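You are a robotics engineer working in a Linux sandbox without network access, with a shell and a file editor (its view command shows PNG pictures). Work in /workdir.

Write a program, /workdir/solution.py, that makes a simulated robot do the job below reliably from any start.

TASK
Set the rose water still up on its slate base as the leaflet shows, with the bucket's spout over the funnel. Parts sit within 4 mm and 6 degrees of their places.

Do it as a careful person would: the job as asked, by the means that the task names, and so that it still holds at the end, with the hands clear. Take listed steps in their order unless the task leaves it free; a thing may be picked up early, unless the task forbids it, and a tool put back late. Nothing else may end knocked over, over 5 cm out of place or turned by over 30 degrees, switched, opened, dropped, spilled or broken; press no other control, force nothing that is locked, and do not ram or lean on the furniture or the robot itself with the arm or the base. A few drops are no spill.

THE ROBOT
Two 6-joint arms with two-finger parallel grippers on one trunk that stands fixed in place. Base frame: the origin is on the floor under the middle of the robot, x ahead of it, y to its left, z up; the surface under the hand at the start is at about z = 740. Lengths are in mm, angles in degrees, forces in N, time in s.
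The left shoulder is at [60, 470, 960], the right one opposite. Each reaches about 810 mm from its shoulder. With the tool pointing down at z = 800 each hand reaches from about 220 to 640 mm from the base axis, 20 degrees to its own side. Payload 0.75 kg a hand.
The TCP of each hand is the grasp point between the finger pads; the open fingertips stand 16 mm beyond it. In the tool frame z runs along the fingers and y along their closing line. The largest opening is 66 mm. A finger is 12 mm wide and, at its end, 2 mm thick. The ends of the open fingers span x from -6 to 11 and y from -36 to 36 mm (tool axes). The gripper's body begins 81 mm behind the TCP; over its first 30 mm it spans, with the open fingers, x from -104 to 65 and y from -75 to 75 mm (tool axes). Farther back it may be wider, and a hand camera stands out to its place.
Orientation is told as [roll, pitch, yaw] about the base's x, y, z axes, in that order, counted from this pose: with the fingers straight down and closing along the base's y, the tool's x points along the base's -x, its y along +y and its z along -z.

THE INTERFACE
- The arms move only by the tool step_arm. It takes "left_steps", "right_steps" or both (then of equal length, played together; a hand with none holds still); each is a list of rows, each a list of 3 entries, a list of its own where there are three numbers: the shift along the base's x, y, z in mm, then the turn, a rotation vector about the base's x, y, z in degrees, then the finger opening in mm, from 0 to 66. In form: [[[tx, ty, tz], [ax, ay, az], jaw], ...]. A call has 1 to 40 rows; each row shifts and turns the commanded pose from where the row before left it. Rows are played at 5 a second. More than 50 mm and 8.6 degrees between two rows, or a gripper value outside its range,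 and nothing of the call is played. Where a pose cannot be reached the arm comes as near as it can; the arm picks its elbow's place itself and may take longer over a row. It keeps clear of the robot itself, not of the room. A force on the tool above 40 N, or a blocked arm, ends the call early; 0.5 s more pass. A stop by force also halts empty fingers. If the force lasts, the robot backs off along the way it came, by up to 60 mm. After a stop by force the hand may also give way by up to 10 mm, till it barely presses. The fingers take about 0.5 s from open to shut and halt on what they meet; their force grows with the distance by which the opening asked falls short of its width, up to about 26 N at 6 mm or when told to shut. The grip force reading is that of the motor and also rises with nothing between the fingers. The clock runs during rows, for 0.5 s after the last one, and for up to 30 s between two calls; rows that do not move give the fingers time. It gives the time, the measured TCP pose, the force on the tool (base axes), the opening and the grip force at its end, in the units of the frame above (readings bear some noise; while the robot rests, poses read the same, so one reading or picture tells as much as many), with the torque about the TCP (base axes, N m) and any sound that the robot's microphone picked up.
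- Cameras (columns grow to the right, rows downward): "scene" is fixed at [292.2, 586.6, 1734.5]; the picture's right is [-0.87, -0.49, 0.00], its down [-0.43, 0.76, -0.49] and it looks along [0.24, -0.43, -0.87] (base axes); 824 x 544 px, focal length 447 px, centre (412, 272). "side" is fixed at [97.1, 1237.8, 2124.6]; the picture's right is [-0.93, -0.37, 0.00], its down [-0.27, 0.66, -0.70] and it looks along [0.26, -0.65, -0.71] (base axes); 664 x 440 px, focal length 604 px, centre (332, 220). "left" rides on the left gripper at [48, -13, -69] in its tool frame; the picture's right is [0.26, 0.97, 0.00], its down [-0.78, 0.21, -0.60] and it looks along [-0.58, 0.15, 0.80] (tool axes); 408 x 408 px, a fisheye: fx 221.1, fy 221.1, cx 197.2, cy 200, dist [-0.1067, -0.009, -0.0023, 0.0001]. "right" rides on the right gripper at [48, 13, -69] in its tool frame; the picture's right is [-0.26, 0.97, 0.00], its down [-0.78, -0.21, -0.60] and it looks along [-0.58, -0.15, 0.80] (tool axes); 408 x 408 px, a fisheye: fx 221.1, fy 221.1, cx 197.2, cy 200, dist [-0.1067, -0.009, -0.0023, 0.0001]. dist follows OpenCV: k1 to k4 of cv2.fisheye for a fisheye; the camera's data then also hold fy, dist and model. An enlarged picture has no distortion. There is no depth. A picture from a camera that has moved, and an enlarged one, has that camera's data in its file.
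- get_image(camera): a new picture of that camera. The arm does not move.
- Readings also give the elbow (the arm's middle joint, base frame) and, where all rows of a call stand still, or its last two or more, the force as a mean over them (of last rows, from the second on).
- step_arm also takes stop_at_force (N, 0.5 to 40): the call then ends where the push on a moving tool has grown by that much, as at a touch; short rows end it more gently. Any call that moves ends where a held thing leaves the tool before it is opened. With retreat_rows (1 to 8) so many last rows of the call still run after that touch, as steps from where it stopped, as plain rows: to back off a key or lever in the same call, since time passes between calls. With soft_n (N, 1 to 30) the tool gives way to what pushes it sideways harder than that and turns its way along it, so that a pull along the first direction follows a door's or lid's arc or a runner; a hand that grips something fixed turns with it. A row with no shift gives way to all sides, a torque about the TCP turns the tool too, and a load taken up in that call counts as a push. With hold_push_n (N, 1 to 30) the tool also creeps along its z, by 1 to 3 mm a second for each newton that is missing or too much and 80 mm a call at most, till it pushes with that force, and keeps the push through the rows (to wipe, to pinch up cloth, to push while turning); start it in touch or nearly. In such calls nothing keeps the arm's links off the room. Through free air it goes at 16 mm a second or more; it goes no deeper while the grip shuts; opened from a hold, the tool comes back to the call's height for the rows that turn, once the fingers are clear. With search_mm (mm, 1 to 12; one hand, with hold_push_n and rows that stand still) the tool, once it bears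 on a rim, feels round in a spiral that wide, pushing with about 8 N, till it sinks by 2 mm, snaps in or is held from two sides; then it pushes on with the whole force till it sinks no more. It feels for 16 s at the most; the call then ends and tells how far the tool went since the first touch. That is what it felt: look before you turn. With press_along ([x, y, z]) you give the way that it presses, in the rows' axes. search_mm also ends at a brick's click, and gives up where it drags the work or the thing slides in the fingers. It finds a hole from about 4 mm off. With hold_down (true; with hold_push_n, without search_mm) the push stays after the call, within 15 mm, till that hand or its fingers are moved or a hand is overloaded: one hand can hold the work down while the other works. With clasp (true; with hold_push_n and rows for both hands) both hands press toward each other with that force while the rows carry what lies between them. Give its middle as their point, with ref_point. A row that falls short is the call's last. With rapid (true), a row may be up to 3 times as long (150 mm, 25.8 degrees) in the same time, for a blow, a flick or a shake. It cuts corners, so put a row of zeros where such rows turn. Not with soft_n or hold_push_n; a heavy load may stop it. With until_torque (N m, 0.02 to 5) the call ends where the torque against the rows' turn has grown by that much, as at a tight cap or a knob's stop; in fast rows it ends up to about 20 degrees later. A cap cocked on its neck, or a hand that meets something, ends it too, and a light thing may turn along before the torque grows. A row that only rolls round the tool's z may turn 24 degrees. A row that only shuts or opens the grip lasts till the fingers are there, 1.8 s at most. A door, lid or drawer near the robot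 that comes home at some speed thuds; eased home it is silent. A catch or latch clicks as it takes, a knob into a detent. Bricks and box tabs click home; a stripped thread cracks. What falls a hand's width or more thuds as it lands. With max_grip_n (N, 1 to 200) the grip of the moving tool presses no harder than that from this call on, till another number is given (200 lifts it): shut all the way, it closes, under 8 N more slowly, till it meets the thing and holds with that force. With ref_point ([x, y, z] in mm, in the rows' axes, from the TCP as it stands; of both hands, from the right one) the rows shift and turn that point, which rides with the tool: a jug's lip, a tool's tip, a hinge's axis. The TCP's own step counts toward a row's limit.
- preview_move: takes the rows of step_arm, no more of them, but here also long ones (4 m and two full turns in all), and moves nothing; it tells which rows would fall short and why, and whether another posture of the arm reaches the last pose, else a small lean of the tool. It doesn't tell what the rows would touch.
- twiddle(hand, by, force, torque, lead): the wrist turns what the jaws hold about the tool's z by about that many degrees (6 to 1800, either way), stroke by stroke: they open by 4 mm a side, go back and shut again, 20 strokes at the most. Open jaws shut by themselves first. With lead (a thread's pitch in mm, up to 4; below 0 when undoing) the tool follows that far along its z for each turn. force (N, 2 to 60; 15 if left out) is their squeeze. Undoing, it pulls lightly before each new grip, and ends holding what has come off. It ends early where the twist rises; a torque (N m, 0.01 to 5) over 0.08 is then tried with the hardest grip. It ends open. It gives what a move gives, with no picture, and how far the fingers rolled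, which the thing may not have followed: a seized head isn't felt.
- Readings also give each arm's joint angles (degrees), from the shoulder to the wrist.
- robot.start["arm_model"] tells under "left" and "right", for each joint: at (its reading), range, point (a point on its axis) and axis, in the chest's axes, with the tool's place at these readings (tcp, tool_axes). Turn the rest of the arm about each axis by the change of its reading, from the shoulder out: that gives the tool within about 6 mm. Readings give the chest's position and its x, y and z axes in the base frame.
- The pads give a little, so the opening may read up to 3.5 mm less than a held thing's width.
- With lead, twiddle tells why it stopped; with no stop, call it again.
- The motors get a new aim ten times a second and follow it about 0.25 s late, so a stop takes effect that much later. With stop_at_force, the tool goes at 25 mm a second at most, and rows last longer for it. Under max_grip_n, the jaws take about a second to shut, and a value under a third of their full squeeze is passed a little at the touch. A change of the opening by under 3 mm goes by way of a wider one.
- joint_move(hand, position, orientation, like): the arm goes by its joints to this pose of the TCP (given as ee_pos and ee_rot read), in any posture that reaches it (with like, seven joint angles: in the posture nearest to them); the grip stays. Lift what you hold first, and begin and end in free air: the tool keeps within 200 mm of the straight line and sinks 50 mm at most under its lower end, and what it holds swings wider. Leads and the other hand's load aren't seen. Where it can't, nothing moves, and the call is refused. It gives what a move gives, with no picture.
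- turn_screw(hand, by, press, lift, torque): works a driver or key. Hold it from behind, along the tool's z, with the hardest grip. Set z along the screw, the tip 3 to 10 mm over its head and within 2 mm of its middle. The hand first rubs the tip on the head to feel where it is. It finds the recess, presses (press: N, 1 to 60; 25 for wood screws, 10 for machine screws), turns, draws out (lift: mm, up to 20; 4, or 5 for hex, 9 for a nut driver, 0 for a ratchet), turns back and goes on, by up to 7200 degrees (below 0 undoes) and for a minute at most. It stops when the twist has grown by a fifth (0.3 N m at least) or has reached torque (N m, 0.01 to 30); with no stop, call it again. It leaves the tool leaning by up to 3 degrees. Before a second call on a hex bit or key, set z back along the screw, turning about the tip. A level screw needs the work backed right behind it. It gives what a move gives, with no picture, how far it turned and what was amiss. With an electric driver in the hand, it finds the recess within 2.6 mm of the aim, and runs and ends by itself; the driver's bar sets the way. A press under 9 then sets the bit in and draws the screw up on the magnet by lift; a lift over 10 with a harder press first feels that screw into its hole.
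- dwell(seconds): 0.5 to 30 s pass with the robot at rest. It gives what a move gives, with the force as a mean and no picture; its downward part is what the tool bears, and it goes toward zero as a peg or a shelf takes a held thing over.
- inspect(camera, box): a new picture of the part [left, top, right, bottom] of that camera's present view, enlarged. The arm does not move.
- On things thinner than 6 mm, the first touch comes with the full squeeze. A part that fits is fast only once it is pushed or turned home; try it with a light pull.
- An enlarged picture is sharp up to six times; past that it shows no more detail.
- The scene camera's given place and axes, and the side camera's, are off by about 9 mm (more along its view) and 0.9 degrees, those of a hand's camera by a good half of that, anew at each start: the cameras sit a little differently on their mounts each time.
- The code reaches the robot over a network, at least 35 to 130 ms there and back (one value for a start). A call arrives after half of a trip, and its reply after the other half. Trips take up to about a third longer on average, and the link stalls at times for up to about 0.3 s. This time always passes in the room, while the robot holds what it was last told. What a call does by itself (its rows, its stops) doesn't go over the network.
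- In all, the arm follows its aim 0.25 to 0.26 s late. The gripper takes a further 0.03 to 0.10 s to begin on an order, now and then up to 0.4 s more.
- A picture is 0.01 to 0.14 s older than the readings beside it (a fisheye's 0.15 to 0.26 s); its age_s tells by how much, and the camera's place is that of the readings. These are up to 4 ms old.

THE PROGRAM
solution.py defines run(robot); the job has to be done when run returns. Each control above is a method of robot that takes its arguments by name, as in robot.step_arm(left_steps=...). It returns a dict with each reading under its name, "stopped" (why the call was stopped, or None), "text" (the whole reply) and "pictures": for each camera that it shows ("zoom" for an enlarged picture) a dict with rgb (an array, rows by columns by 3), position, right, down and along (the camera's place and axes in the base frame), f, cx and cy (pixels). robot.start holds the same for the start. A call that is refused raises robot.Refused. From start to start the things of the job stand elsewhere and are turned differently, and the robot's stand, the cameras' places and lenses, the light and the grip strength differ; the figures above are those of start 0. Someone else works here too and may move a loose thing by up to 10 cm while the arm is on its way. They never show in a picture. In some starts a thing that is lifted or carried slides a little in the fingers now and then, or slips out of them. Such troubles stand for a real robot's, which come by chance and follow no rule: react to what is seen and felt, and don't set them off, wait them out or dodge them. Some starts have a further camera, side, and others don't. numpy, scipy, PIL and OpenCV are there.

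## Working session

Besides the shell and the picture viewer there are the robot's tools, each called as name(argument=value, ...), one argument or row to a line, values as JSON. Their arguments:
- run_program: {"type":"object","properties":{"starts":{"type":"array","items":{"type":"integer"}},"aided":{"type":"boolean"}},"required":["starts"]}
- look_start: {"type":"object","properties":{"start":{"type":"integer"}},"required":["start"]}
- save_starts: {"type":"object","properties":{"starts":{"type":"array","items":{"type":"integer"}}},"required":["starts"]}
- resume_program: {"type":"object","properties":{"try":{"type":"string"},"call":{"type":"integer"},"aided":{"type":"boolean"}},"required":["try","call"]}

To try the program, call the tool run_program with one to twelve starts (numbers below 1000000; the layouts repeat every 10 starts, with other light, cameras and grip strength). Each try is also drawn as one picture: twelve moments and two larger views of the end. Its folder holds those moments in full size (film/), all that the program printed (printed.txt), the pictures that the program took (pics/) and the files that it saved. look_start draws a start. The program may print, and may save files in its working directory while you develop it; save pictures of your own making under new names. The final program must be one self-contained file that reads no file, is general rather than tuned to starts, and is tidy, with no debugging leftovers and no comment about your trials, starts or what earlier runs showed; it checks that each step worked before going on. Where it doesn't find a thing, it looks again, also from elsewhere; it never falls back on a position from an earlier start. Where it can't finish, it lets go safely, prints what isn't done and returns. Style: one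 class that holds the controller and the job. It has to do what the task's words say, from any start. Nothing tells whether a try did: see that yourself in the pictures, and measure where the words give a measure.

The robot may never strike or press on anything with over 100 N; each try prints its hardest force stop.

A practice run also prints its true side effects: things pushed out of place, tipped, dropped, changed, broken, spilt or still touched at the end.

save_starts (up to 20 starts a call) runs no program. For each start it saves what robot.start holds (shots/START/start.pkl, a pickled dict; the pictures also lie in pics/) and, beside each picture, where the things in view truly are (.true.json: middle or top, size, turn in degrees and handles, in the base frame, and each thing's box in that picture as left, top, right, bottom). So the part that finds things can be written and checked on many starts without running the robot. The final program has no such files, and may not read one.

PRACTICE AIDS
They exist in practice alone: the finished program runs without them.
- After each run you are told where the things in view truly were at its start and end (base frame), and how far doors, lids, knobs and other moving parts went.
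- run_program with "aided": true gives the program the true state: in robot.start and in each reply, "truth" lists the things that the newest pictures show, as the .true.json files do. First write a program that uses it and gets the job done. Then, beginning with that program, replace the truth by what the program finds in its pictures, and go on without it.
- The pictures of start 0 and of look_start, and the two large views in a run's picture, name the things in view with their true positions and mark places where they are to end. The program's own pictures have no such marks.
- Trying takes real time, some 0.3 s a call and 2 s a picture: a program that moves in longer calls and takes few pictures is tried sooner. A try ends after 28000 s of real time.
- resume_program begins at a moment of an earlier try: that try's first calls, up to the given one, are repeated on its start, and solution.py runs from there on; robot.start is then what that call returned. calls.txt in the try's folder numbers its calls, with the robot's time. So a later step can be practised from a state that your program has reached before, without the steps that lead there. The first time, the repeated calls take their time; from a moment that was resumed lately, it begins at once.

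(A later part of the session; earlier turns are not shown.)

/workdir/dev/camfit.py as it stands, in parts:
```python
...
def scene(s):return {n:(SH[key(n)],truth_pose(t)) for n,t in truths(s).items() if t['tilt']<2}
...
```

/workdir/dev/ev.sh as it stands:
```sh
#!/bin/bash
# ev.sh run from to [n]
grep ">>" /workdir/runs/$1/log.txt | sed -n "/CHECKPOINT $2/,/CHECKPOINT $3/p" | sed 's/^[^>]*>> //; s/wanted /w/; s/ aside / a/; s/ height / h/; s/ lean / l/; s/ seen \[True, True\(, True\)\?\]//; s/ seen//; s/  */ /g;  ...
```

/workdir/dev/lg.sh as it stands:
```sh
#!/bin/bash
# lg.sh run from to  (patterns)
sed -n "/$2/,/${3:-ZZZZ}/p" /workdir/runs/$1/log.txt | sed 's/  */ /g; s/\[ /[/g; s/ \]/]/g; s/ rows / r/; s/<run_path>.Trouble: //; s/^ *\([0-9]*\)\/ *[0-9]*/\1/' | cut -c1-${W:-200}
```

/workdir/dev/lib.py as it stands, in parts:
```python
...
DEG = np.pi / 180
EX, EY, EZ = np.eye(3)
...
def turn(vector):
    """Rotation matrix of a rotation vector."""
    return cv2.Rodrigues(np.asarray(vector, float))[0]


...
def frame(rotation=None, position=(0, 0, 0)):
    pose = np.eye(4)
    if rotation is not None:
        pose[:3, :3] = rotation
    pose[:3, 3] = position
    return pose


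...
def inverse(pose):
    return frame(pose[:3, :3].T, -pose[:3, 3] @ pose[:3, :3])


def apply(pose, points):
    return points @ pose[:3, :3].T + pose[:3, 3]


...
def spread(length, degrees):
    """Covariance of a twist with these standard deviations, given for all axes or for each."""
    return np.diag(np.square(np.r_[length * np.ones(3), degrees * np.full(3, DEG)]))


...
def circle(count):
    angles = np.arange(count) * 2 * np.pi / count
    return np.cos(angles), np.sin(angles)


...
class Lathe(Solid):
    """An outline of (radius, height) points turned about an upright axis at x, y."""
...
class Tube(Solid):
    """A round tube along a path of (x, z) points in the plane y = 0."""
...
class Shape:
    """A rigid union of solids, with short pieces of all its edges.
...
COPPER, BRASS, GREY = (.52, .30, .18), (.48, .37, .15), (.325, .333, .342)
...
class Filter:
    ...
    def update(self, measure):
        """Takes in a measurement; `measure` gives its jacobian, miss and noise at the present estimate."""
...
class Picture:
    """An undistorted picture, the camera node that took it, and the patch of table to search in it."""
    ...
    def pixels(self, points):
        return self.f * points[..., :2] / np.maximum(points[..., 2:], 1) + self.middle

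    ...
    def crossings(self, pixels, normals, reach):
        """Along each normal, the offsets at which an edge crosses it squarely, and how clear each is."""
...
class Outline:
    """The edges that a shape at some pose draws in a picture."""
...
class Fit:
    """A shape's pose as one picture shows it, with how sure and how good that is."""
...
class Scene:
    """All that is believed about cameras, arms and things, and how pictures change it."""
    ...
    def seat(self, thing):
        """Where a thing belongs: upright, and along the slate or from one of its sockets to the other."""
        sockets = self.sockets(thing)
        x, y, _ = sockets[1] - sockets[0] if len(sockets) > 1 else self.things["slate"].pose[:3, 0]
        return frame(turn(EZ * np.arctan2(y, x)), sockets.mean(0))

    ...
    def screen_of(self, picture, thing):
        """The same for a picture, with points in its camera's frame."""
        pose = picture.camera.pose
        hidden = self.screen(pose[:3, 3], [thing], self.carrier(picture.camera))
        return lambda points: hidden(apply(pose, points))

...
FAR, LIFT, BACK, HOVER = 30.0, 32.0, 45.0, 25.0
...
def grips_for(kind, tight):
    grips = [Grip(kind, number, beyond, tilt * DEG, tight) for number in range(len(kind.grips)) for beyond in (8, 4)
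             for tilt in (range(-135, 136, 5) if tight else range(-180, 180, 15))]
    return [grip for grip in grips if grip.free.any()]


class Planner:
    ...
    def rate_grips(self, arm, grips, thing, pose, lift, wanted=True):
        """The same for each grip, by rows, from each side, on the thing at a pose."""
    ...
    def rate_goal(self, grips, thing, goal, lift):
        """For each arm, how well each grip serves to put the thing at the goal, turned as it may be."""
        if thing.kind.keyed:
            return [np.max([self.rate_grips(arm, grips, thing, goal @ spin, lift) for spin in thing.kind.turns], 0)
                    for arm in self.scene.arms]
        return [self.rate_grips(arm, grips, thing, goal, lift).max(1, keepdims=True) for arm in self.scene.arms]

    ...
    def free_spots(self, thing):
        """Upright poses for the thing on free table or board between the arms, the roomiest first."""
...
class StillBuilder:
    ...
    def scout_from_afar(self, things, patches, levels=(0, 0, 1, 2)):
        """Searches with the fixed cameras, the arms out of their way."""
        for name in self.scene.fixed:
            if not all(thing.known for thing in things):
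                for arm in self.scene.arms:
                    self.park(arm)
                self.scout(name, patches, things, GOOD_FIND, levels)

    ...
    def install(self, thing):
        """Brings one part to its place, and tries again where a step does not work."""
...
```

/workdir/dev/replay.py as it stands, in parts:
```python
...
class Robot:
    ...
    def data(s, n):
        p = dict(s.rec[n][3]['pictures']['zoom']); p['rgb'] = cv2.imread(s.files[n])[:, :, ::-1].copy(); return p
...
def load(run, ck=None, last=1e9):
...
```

```bash
cd /workdir; W=170 dev/lg.sh 015_start66 'CHECKPOINT burner'; echo; W=150 dev/lg.sh 015_start61 'CHECKPOINT dome'; echo;  W=150 dev/lg.sh 015_start64 'CHECKPOINT bucket'; echo; dev/ev.sh 015_start62 pipe zz 58
```

```text
169 >> CHECKPOINT burner call 47
174 0048_scene | burner + q0.68 s0.89 x0 d0.1 | stand + q0.75 s1.00 x0 d0.0 | pot + q0.81 s1.00 x0 d0.0 | sieve + q0.74 s1.00 x0 d0.1 | column + q0.71 s1.00 x0 d0.0 | bas
177 planned burner None
177 0049_scene | slate + q0.75 s0.94 x0 d0.0 | bottle + q0.72 s0.98 x0 d0.0 | funnel + q0.60 s0.89 x1 d0.2 | pillar + q0.77 s1.00 x0 d0.0 | bucket + q0.73 s1.00 x1 d0.1 |
177 >> TROUBLE the burner is not in its place
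182 #50 l r20 pos [114.7 215.2 1038.4] F [1.5 -1.9 1.8] w 65.9 

890 >> CHECKPOINT dome call 273
895 0274_scene | dome + q0.44 s0.41 x0 d0.1
1044 planned dome None
1044 0275_scene | slate + q0.58 s0.79 x4 d0.0 | bottle + q0.67 s1.00 x0 d0.0 | funnel + q0.64 s1.00 x0 d0.0 | pillar + q0.75 s1.00 x0 d0.0 | bucket + 
1044 >> TROUBLE the dome is not in its place
1077 #276 l r39 pos [114.4 217.3 1037.5] F [0.1 -1.6 1.8] w 27.6 

1298 >> CHECKPOINT bucket call 369
1305 0370_scene | slate + q0.49 s0.37 x16 d0.0 | bucket + q0.69 s1.00 x1 d0.0 | coil + q0.67 s0.53 x6 d0.2 | pipe + q0.74 s1.00 x11 d0.0
1307 0371_scene | bucket + q0.56 s1.00 x3 d0.1
1562 planned bucket None
1562 0372_side | bucket + q0.59 s1.00 x13 d0.3
1562 >> TROUBLE the bucket is not in its place
1596 #373 r r27 pos [114.6 -217.1 1037.5] F [0.8 2.1 1.4] w 47.5 

CHECKPOINT pipe call 451;PICK pipe right width 11 tilt 105 cost 0.0 at [367.7 4.6 769.6] q [ 70.4 56. 57. -38.9 71.2 41.1];in hand: shift [-0.9 -0.2 -2.3] turn [ 2. 0.6 -0.2] width 10.8;w36.5 a8.1 h44.0 l1.3 [T, T, ?];w16.5 a8.6 h14.9 l0.9 [T, T, ?];w16.5 a8.5 h21.6 l1.2 [T, T, ?];w16.5 a7.1 h12.9 l1.1 [T, ?, ?];w16.5 a10.4 h23.0 l1.5 [T, T, ?];w16.5 a3.3 h17.4 l0.5 [T, ?, ?];w16.5 a2.9 h19.8 l3.6 [T, T, ?];w16.5 a5.7 h17.0 l5.4 [T, T, ?];w16.5 a7.3 h11.4 l1.3 [T, T, ?];w16.5 a6.8 h24.6 l1.6 [T, T, ?];w16.5 a3.5 h20.2 l0.9 [T, ?, ?];w16.5 a1.1 h19.3 l1.8 [T, F, ?];w4.5 a5.3 h3.4 l0.6 [T, ?, ?];w16.5 a9.0 h20.1 l2.5 [T, T, ?];w16.5 a2.4 h20.8 l0.4 [T, ?, ?];w16.5 a1.7 h20.8 l0.4 [T, ?, ?];w16.5 a2.3 h17.4 l1.8 [T, ?, ?];w16.5 a1.3 h15.1 l1.5 [T, ?, ?];w4.5 a8.6 h2.5 l0.8 [T, ?, ?];w16.5 a6.8 h22.6 l2.0 [T, T, ?];w16.5 a7.2 h11.9 l0.5 [T, ?, ?];w16.5 a4.9 h15.6 l1.4 [T, T, ?];w16.5 a2.2 h14.4 l0.5 [T, T, ?];w16.5 a2.5 h16.6 l0.5 [T, T, ?];TROUBLE the pipe does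 not go in;PICK pipe right width 11 tilt 105 cost 0.0 at [372.2 61.3 762.8] q [ 51.7 56.9 56.8 32.6 57.4 -151.1];in hand: shift [-1.4 -0.2 -0. ] turn [-2.2 0.1 0.5] width 10.7;w36.5 a11.8 h42.8 l3.1 [T, T, ?];w16.5 a5.7 h14.7 l1.0 [T, T, ?];w16.5 a0.8 h20.5 l0.5 [T, T, ?];w16.5 a8.9 h25.4 l1.9 [T, T, ?];w16.5 a5.0 h6.5 l1.3 [T, ?, ?];w16.5 a9.3 h26.7 l0.7 [T, T, ?];w16.5 a2.4 h16.0 l1.8 [T, ?, ?];w16.5 a4.9 h8.9 l1.2 [T, ?, ?];w16.5 a8.9 h20.1 l0.7 [T, T, ?];w16.5 a2.0 h19.5 l0.3 [T, ?, ?];w16.5 a9.4 h9.7 l1.9 [T, F, ?];w16.5 a8.4 h21.9 l2.4 [T, T, ?];w16.5 a10.3 h14.8 l1.0 [T, T, ?];w16.5 a4.0 h15.1 l1.0 [T, T, ?];w16.5 a9.0 h21.5 l1.1 [T, T, ?];w16.5 a3.8 h23.0 l1.9 [T, T, ?];w16.5 a5.2 h20.1 l2.2 [T, T, ?];w16.5 a10.1 h14.6 l1.5 [T, T, ?];w16.5 a8.3 h22.2 l2.7 [T, T, ?];w16.5 a5.1 h19.3 l2.1 [T, T, ?];w16.5 a5.0 h12.9 l1.0 [T, T, ?];w16.5 a5.3 h18.8 l1.9 [T, T, ?];w16.5 a4.5 h11.7 l0.8 [T, T, ?];w16.5 a1.1 h16.9 l0.8 [T, T, ?];TROUBLE the pipe does not go in;PICK pipe right width 11 tilt 105 cost 0.0 at [372.5 41. 762.8] q [ 50.4 53.2 64.2 34.2 55. -154.9];in hand: shift [-0.4 -0.3 -0.9] turn [-2.4 0.7 0.8] width 10.7;w36.5 a10.4 h42.5 l3.1 [T, T, ?];
```

```bash
cd /workdir; W=130 dev/lg.sh 015_start62 'CHECKPOINT pipe' | sed -n '14,44p'; 
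```

```text
1760 0458_right | pipe + q0.82 s0.94 x5 d0.1
1760 0463_right | pipe + q0.70 s0.71 x1 d0.7
1760 >> in hand: shift [-0.9 -0.2 -2.3] turn [2. 0.6 -0.2] width 10.8
1769 #464 r r27 pos [531.5 -43.4 1062.5] F [-6.6 -6.8 -4.2] w 10.8 
1776 0465_right | pipe + q0.68 s0.67 x2 d0.3 | dome + q0.60 s0.63 x2 d0.4 | coil ? q0.37 s0.07 | slate + q0.79 s0.26 x1 d0.0 | bur
1777 0466_side | pipe + q0.52 s0.69 x33 d12.1 | dome + q0.69 s0.78 x0 d0.1 | coil + q0.61 s0.38 x4 d0.1 | stand ? q0.00 s0.00 | po
1777 >> wanted 36.5 aside 8.1 height 44.0 lean 1.3 seen [True, True, None]
1785 #467 r r10 pos [533.4 -48.4 1041.5] F [6.3 6.6 4.4] w 10.8 
1799 0468_right | pipe + q0.70 s0.67 x9 d12.1 | dome + q0.62 s0.65 x0 d0.0 | coil ? q0.00 s0.00 | slate + q0.72 s0.28 x1 d0.0 | bu
1800 0469_side | pipe + q0.51 s0.70 x24 d0.2 | dome + q0.58 s0.65 x0 d0.0 | coil + q0.59 s0.42 x5 d0.1 | stand ? q0.00 s0.00 | pot
1800 >> wanted 16.5 aside 8.6 height 14.9 lean 0.9 seen [True, True, None]
1808 #470 r r6 pos [530.5 -42.6 1040.7] F [-5.6 -7.4 -3.6] w 10.8 
1814 0471_right | pipe + q0.70 s0.67 x1 d0.1 | dome + q0.60 s0.57 x1 d0.0 | coil ? q0.00 s0.00 | slate + q0.79 s0.26 x1 d0.0 | bur
1815 0472_side | pipe + q0.52 s0.69 x30 d11.6 | dome + q0.54 s0.53 x0 d0.0 | coil + q0.62 s0.39 x4 d0.1 | slate ? q0.00 s0.00 | st
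1815 >> wanted 16.5 aside 8.5 height 21.6 lean 1.2 seen [True, True, None]
1822 #473 r r6 pos [532.1 -47.3 1039.4] F [6. 8. 2.7] w 10.8 
1832 0474_right | pipe + q0.71 s0.67 x8 d11.7 | dome ? q0.57 s0.55 x53 d0.0 | coil ? q0.00 s0.00 | slate + q0.72 s0.27 x1 d0.0 | b
1832 0475_side | pipe + q0.52 s0.69 x24 d0.2 | dome ? q0.61 s0.51 x47 d0.0 | coil ? q0.66 s0.38 x54 d0.0 | stand ? q0.00 s0.00 | p
1832 >> wanted 16.5 aside 7.1 height 12.9 lean 1.1 seen [True, None, None]
1840 #476 r r6 pos [529.9 -41.7 1041.3] F [-6.5 -6.7 -3.9] w 10.8 
1848 0477_right | pipe + q0.68 s0.67 x1 d0.1 | dome + q0.61 s0.53 x3 d0.1 | coil ? q0.00 s0.00 | slate + q0.76 s0.26 x2 d0.0 | bur
1848 0478_side | pipe + q0.53 s0.70 x31 d11.9 | dome + q0.71 s0.50 x3 d0.1 | coil + q0.66 s0.38 x4 d0.0 | stand ? q0.00 s0.00 | po
1848 >> wanted 16.5 aside 10.4 height 23.0 lean 1.5 seen [True, True, None]
1854 #479 r r6 pos [531.5 -46.8 1037.2] F [5.6 8.8 2.5] w 10.8 
1865 0480_right | pipe + q0.68 s0.67 x9 d12.0 | dome ? q0.58 s0.54 x62 d0.0 | coil ? q0.00 s0.00 | slate + q0.73 s0.28 x1 d0.0 | b
1866 0481_side | pipe + q0.52 s0.69 x27 d11.0 | dome ? q0.69 s0.43 x71 d0.0 | coil ? q0.64 s0.38 x87 d0.0 | stand ? q0.00 s0.00 | 
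1866 >> wanted 16.5 aside 3.3 height 17.4 lean 0.5 seen [True, None, None]
1876 #482 r r5 pos [532.9 -47.3 1036.5] F [-5. -4.4 -1.6] w 10.8 
1889 0483_right | pipe + q0.69 s0.67 x8 d10.9 | dome + q0.36 s0.54 x13 d0.0 | coil ? q0.00 s0.00 | slate + q0.72 s0.28 x1 d0.0 | b
1890 0484_side | pipe + q0.50 s0.64 x26 d10.3 | dome + q0.44 s0.42 x23 d0.0 | coil ? q0.19 s0.38 | stand ? q0.00 s0.00 | pot + q0.
1890 >> wanted 16.5 aside 2.9 height 19.8 lean 3.6 seen [True, True, None]
```

```bash
cd /workdir; python - <<'E'
import cv2,glob,numpy as np
def show(run,ns,h=620):
    ims=[cv2.imread(glob.glob(f'/workdir/runs/{run}/ov/{n:04d}_*')[0]) for n in ns]
    cv2.imwrite('/workdir/view/a.png',np.hstack([(255*(cv2.resize(i,(int(i.shape[1]*h/i.shape[0]),h),interpolation=cv2.INTER_CUBIC)/255.)**.75).astype('u1') for i in ims]))
show('015_start62',[465,466])
E
```

```text
(no output)
```

View /workdir/view/a.png

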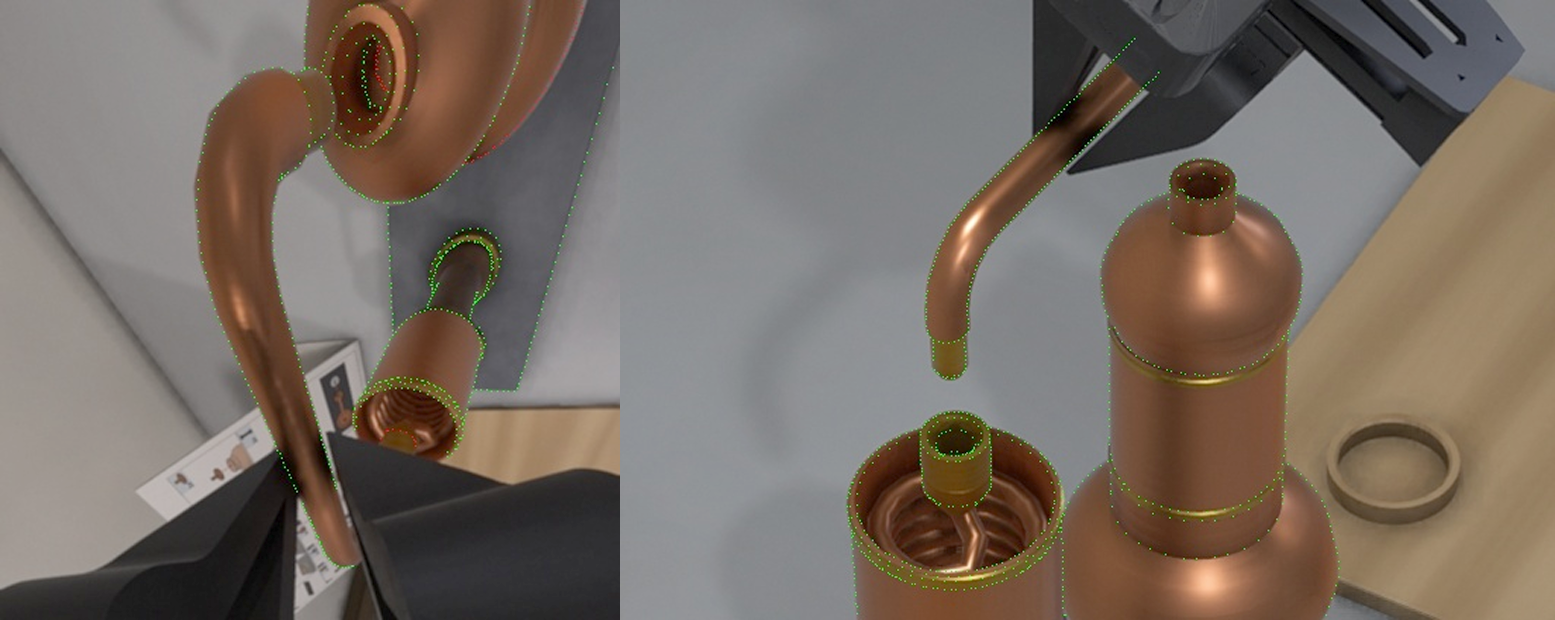

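```bash
cd /workdir/dev; export OMP_NUM_THREADS=1 OPENBLAS_NUM_THREADS=1; cat > t_pipe1.py <<'E'
from replay import *
run=sys.argv[1]; m,b,r=load(run,'pipe',int(sys.argv[2])); globals().update({k:v for k,v in m.__dict__.items() if not k.startswith('__') and k not in('run','load')})
out=[]
_t=Scene.take_in
def ti(s,t,pic,fit):
    if t.name=='pipe' and fit.share>.55:
        P=apply(fit.pose,t.shape.point[::2]); hid=s.screen_of(pic,t)(P)
        out.append(dict(tag=pic.tag,data=dict(rgb=pic.rgb,f=pic.f,cx=pic.middle[0],cy=pic.middle[1]),pose=fit.pose,pts=t.shape.point[::2],hid=hid,share=fit.share,q=fit.quality,cam=pic.camera.pose))
    return _t(s,t,pic,fit)
Scene.take_in=ti
try: b.install(b.scene.things['pipe'])
except (Diverged,Trouble): pass
pickle.dump(out,open(f'/tmp/pipe_{run}.pkl','wb')); print(run,[(o['tag'],round(o['share'],2)) for o in out])
E
(python t_pipe1.py 015_start62 467;python t_pipe1.py 015_start68 999) > /tmp/o1 2>&1 & python t_pipe1.py 015_start69 999 >/tmp/o2 2>&1; wait; cat /tmp/o1 /tmp/o2 | sed 's/np.float64//g'
```

```text
015_start62 [('0452_scene', (1.0)), ('0453_scene', (1.0)), ('0454_side', (1.0)), ('0456_right', (1.0)), ('0458_right', (0.94)), ('0463_right', (0.71)), ('0465_right', (0.67)), ('0466_side', (0.69))]
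015_start68 [('0525_side', (1.0)), ('0527_left', (1.0)), ('0529_left', (1.0)), ('0534_left', (0.72)), ('0536_left', (0.71)), ('0537_scene', (0.57)), ('0539_left', (0.71)), ('0542_left', (0.69)), ('0544_left', (0.67)), ('0546_left', (0.66)), ('0549_left', (0.85))]
015_start69 [('0406_scene', (1.0)), ('0407_scene', (1.0)), ('0408_side', (0.84)), ('0411_right', (0.99)), ('0413_right', (0.87)), ('0422_scene', (0.84)), ('0423_side', (0.91)), ('0426_scene', (0.84)), ('0427_side', (0.91)), ('0430_scene', (0.83)), ('0431_side', (0.91)), ('0440_right', (0.82)), ('0441_scene', (0.83)), ('0442_side', (1.0))]
```

```bash
cd /workdir/dev; export OMP_NUM_THREADS=1 OPENBLAS_NUM_THREADS=1; cat > t_pipe2.py <<'E'
from lib import *
import pickle,glob
from scipy.spatial import cKDTree
from scipy.optimize import least_squares
np.set_printoptions(precision=2, suppress=True, linewidth=200)
O=[o for f in sorted(glob.glob('/tmp/pipe_*.pkl')) for o in pickle.load(open(f,'rb')) if o['share']>.7]
for o in O: o['pic']=Picture(o['data'],None); o['tree']=cKDTree(apply(o['pose'],o['pts']))
def model(p):
    R,Bx,Bz,H,r,L,S=p; bend=np.linspace(0,np.pi/2,8)
    leg=[(S,L)]+list(zip(S-Bx+Bx*np.cos(bend),H-Bz+Bz*np.sin(bend))); tip=[(0,0),(r-1.2,0),(r,1.8),(r,L),(0,L)]
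    return Shape([Tube([(-x,z) for x,z in leg]+leg[::-1],R,COPPER),Lathe(tip,x=-S),Lathe(tip,x=S)],1.5)
def score(p,keep=False):
    sh=model(p); qs=[]
    for o in O:
        hid=lambda P:o['hid'][o['tree'].query(P)[1]]
        f=Fit(o['pic'],sh,o['pose'],spread(20,10),hid,o['pose']); f=Fit(o['pic'],sh,o['pose'],spread(20,10),hid,f.pose)
        ol=Outline(o['pic'],sh,f.pose,hid,300); off,cl=o['pic'].crossings(ol.pixels,ol.normals,8); w=np.hypot(.6,.12*ol.scale)[:,None]
        qs.append(np.max(cl*np.exp(-.5*(off/w)**2),1).mean())
        if keep: o['pose2']=f.pose; o['ol']=ol
    return np.mean(qs)
if __name__=='__main__':
    p=np.array([5.5,18.4,18.4,39.4,4.2,15,60]); best=score(p); print(best,flush=True)
    import time; t0=time.time()
    for step in (1,.5,.25):
      for rep in range(2):
        for d in np.array([[.25,0,0,0,0,0,0],[0,2,2,0,0,0,0],[0,2,0,0,0,0,0],[0,0,2,0,0,0,0],[0,0,0,1,0,0,0],[0,0,0,0,.25,0,0],[0,0,0,0,0,1.5,0],[0,0,0,1,0,1,0]]):
            for sg in (1,-1):
                moved=False
                while time.time()-t0<520:
                    q=p+sg*step*d
                    if q[3]-q[2]<q[5]+.2: break
                    s=score(q)
                    if s<=best: break
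                    p,best,moved=q,s,True
                if moved: break
        print(p,best,flush=True)
E
timeout 570 python t_pipe2.py
```

```text
0.6197884095356421
[ 5.75 18.4  18.4  38.4   4.7  15.   60.  ] 0.71628459302207
[ 5.75 18.4  18.4  38.4   4.7  15.   60.  ] 0.71628459302207
[ 5.88 18.4  18.4  38.9   4.83 15.   60.  ] 0.7414189241036004
[ 5.88 18.4  18.4  38.9   4.83 15.   60.  ] 0.7414189241036004
[ 5.88 18.4  18.4  39.4   4.89 15.25 60.  ] 0.7427395630634753
[ 5.88 18.4  18.9  39.4   4.89 15.25 60.  ] 0.7448804586210662
```

```bash
cd /workdir/dev; export OMP_NUM_THREADS=1 OPENBLAS_NUM_THREADS=1; cat > t_b.py <<'E'
from replay import *
run,name=sys.argv[1:3]; m,b,r=load(run,name); globals().update({k:v for k,v in m.__dict__.items() if not k.startswith('__') and k not in('run','load','name')})
sc,pl=b.scene,b.planner; t=next(x for x in sc.parts if x.name.startswith(name)); np.set_printoptions(precision=2)
print(t.pose[:3].tolist().__repr__()[:0],t.pose[:3,2],t.pose[:3,0],t.centre); print('seat',sc.seat(t)[:3,3],'floor',pl.floor,[(n,sc.things[n].known,sc.things[n].pose[:3,3].round(),sc.things[n].pose[:2,0].round(2)) for n in('leaflet','slate')])
for tight in (False,True):
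    g=grips_for(t.kind,tight); e=pl.rate_goal(g,t,sc.seat(t),t.kind.depth+HOVER)
    print('tight',tight,len(g),'goal',[sorted({int(round(x.tilt/DEG)) for x,v in zip(g,a) if np.isfinite(v).any()}) for a in e])
    pose=t.pose if t.kind.keyed else t.pose@frame(turn(EZ*np.arctan2(t.pose[2,1],t.pose[2,0])))
    print('  pick',[sorted({int(round(x.tilt/DEG)) for x,v in zip(g,pl.rate_grips(a,g,t,pose,LIFT)) if np.isfinite(v).any()}) for a in sc.arms])
print([s[:2,3].astype(int).tolist() for s in pl.free_spots(t)][::8 if t.kind.keyed else 1])
E
python t_b.py 015_start66 burner;python t_b.py 015_start61 dome; python t_b.py 015_start64 bucket
```

```text
 [-0.  0.  1.] [1.   0.01 0.  ] [556.62 211.31 760.91]
seat [676.87 -86.15 757.94] floor 740.0 [('leaflet', True, array([248., -34., 740.]), array([-0., -1.])), ('slate', True, array([586., -75., 740.]), array([-0.99,  0.12]))]
tight False 144 goal [[], []]
  pick [[-45, -30, -15, 0, 15, 30, 45], []]
tight True 330 goal [[], []]
  pick [[-50, -45, -40, -35, -30, -25, -20, -15, -10, -5, 0, 5, 10, 15, 20, 25, 30, 35, 40, 45, 50, 55], []]
[[650, 140], [450, 240], [510, 240], [410, 280], [490, 120], [450, -320], [650, 200], [510, -340], [650, 260], [650, 40], [390, 220], [550, 120]]
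 [ 0.86  0.05 -0.51] [-0.03  1.    0.05] [691.8  347.56 767.33]
seat [567.39 -95.93 928.72] floor 740.0 [('leaflet', True, array([752., 541., 740.]), array([-0.58, -0.81])), ('slate', True, array([ 659., -106.,  740.]), array([ 1. , -0.1]))]
tight False 100 goal [[-105, -90, -75, 60, 75, 90, 105], [-105, -90, -75, -60, -45, -30, 30, 45, 60, 75, 90, 105, 120]]
  pick [[], []]
tight True 269 goal [[-110, -105, -100, -95, -90, -85, -80, -75, -70, -65, -60, 60, 65, 70, 75, 80, 85, 90, 95, 100, 105, 110, 115], [-115, -110, -105, -100, -95, -90, -85, -80, -75, -70, -65, -60, -55, -50, -45, -40, -35, -30, -25, -20, 20, 25, 30, 35, 40, 45, 50, 55, 60, 65, 70, 75, 80, 85, 90, 95, 100, 105, 110, 115, 120]]
  pick [[], []]
[[430, 0], [470, 40], [430, -60], [390, 40], [370, -20], [370, -80], [410, -120], [530, 40], [370, -160], [590, 40], [430, -180], [650, 40]]
 [ 0.94 -0.33 -0.01] [ 0.32  0.93 -0.2 ] [ 713.35 -285.04  765.  ]
seat [510.77 -93.34 883.73] floor 740.0 [('leaflet', True, array([721., 200., 740.]), array([ 0.17, -0.99])), ('slate', True, array([511., -66., 740.]), array([ 0., -1.]))]
tight False 96 goal [[-75, -60, -45, 60, 75, 90, 105], [-105, -90, -75, -60, -45, -30, -15, 15, 30, 45, 60, 75, 90, 105]]
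  pick [[], [-135, -120, -105, 105, 120, 135, 150]]
tight True 220 goal [[-110, -105, -100, -95, -90, -85, -80, -75, -70, -65, -60, -55, -50, -45, 45, 50, 55, 60, 65, 70, 75, 80, 85, 90, 95, 100, 105, 110], [-125, -120, -115, -110, -105, -100, -95, -90, -85, -80, -75, -70, -65, -60, -55, -50, -45, -40, -35, -30, -25, -20, -15, -10, 10, 15, 20, 25, 30, 35, 40, 45, 50, 55, 60, 65, 70, 75, 80, 85, 90, 95, 100, 105, 110, 115, 120]]
  pick [[], [-135, -130, -125, -120, -115, -110, -105, -100, -95, 95, 100, 105, 110, 115, 120, 125, 130, 135]]
[[470, 240], [510, 280], [430, 280], [510, -400], [470, -340]]
```

```bash
cd /workdir; grep -n "found \(leaf\|slate\|.*board\)" runs/015_start6*/log.txt runs/013*/log.txt | grep leaf | sed 's/runs.//; s/.log.txt//; s/  */ /g' | cut -c1-120; grep -m6 "" runs/015_start66/log.txt | cut -c1-200; python - <<'E'
import cv2,glob,numpy as np
a=cv2.imread(sorted(glob.glob('/workdir/runs/015_start66/pics/*zoom.png'))[0]); b=cv2.imread('/workdir/runs/015_start61/ov/0274_scene.jpg')
h=560; cv2.imwrite('/workdir/view/a.png',np.hstack([cv2.resize(i,(int(i.shape[1]*h/i.shape[0]),h),interpolation=cv2.INTER_CUBIC) for i in (a,b)]))
E
```

```text
015_start61:8: 24/ 5 >> found leaflet L0 [838.4 494.6 870.7] tilt 0 q0.41 -> True 0.41
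015_start62:6: 19/ 5 >> found leaflet L0 [791.4 287.9 870.7] tilt 0 q0.54 -> True 0.54
015_start64:8: 18/ 5 >> found leaflet L0 [835.5 244.6 870.7] tilt 0 q0.54 -> True 0.54
015_start66:8: 18/ 5 >> found leaflet L0 [336.3 -26.4 870.6] tilt 0 q0.66 -> True 0.66
015_start68:8: 26/ 7 >> found leaflet L0 [824. 448.2 870.7] tilt 0 q0.60 -> True 0.60
015_start69:7: 18/ 4 >> found leaflet L0 [783.5 280.4 870.7] tilt 0 q0.57 -> True 0.57
013_start50:8: 17/ 5 >> found leaflet L0 [796.8 264.7 870.7] tilt 0 q0.57 -> True 0.57
013_start52:8: 19/ 6 >> found leaflet L0 [760.1 276.5 870.7] tilt 0 q0.59 -> True 0.59
013_start53:8: 21/ 6 >> found leaflet L0 [806.8 201.1 870.7] tilt 0 q0.59 -> True 0.59
013_start54:8: 22/ 6 >> found leaflet L0 [797.5 236.6 870.7] tilt 0 q0.56 -> True 0.56
013_start55:8: 22/ 6 >> found leaflet L0 [754.1 153.2 870.7] tilt 0 q0.61 -> True 0.61
013_start57:8: 20/ 6 >> found leaflet L0 [782.3 264.4 870.7] tilt 0 q0.62 -> True 0.62
   2/  1 #1 l rows 0 pos [372.4 189.  999.6] F [ 0.6 -0.8 -0.8] w 66.2  
   6/  1 #2 l rows 18 pos [ 114.5  216.8 1038.4] F [-0.3 -2.4  1.7] w 66.2  
   7/  1 #3 r rows 0 pos [ 370.7 -190.7 1002.8] F [-0.3 -0.3 -1.6] w 66.1  
  10/  2 #4 r rows 18 pos [ 114.3 -217.2 1038.3] F [1.1 2.4 2.2] w 66.1  
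  17/  5 >> found cooler board L0 [ 435.6 -312.8  752.5] tilt 0 q0.58 -> True 0.58
  17/  5 >> found boiler board L0 [444.9 306.2 748.5] tilt 0 q0.76 -> True 0.76
```

View /workdir/view/a.png

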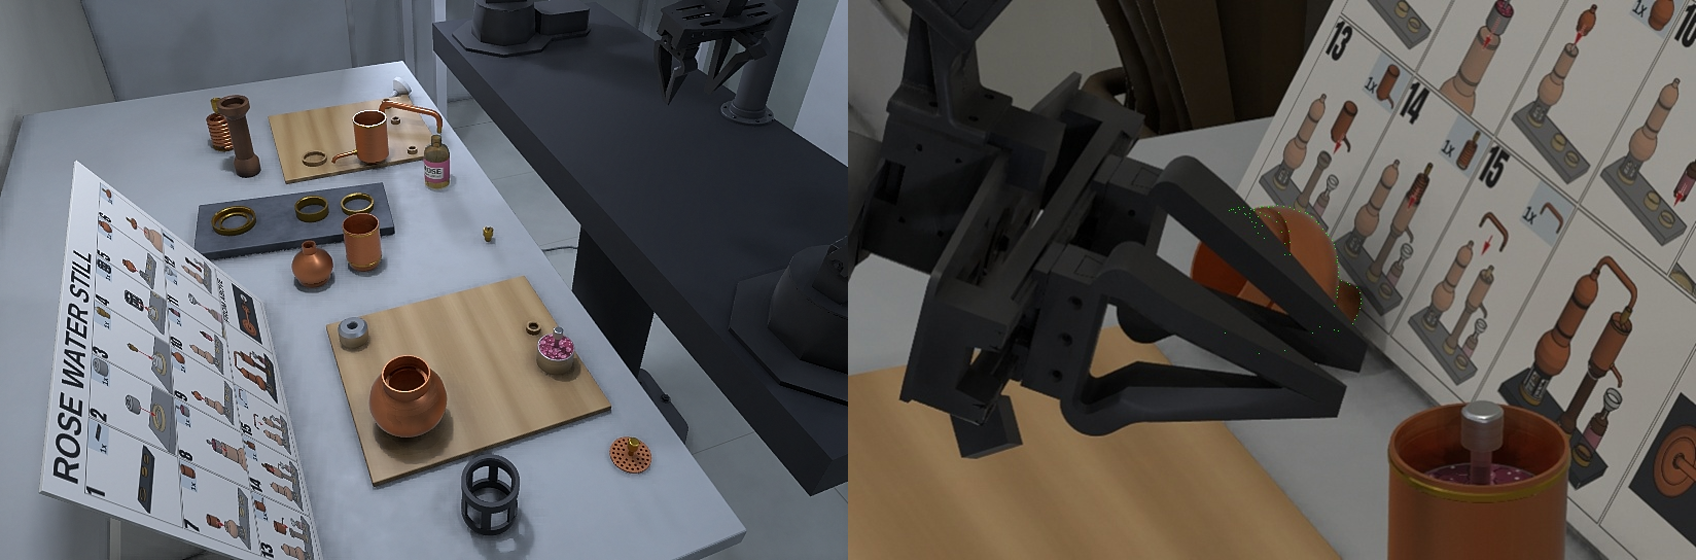

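```bash
cd /workdir/dev; export OMP_NUM_THREADS=1 OPENBLAS_NUM_THREADS=1; cat > t_leaf.py <<'E'
from replay import *
ims=[]
for run in sys.argv[1:]:
    m,b,r=load(run,None,30); sc=b.scene; pics=[]
    _p=b.photograph
    def ph(*a): pics.append(_p(*a)); return pics[-1]
    b.photograph=ph
    try: b.scout_from_afar([t for t in sc.things.values() if not t.kind.on], m.WHOLE_TABLE, (0, 0))
    except Diverged: pass
    t=sc.things['leaflet']; p=pics[0]; im=p.rgb[:,:,::-1].copy()
    print(run,t.known,t.pose[:2,3].round(),round(np.degrees(np.arctan2(t.pose[1,0],t.pose[0,0]))),round(getattr(t,'quality',0),2),len(pics))
    if t.known:
        for a in m.Outline(p,t.shape,m.inverse(p.camera.pose)@t.pose,None,600).pixels.astype(int): cv2.circle(im,a.tolist(),1,(0,0,255),-1)
    ims.append(cv2.resize(im,(780,520)))
ims+=[0*ims[0]]*(len(ims)%2)
cv2.imwrite('/workdir/view/a.png',np.vstack([np.hstack(ims[k:k+2]) for k in range(0,len(ims),2)]))
E
python t_leaf.py 015_start61 015_start68
```

```text
015_start61 True [763. 549.] -126 0.41 1
015_start68 True [732. 459.] -96 0.6 1
```

View /workdir/view/a.png

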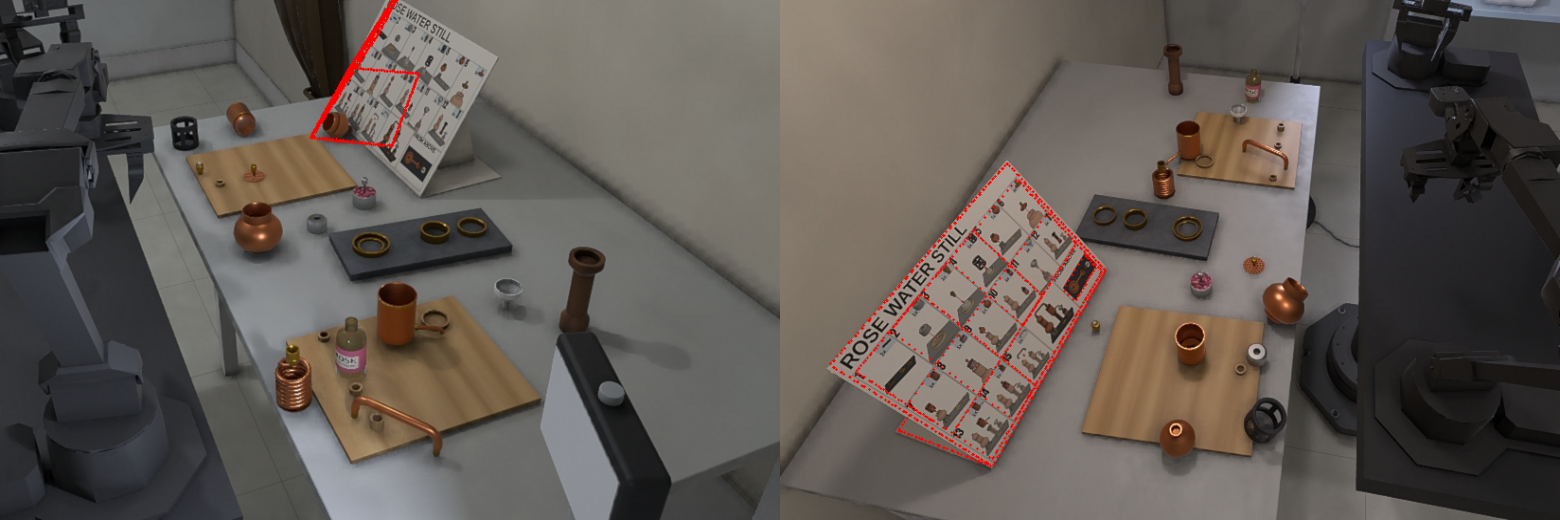

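```bash
cd /workdir/dev; export OMP_NUM_THREADS=1 OPENBLAS_NUM_THREADS=1; cat > t_leaf2.py <<'E'
from replay import *
import glob
ims=[]
for run in ['015_start61','015_start66','015_start62','015_start64','013_start53','013_start55']:
    r=Robot(run); n=min(r.files); d=r.data(n)
    import lib; p=lib.Picture(d,None); e=(np.max(p.edges,0)>50).astype('f4'); k=int(50*p.f/1100)|1
    ims.append(cv2.resize(np.clip(cv2.blur(e,(k,k))*500,0,255).astype('u1'),(520,346))); print(run,p.f,k)
cv2.imwrite('/workdir/view/a.png',np.vstack([np.hstack(ims[k:k+3]) for k in range(0,len(ims),3)]))
E
python t_leaf2.py
```

```text
015_start61 865.0 39
015_start66 648.4 29
015_start62 675.6 31
015_start64 752.2 35
013_start53 550.0 25
013_start55 883.8 41
```

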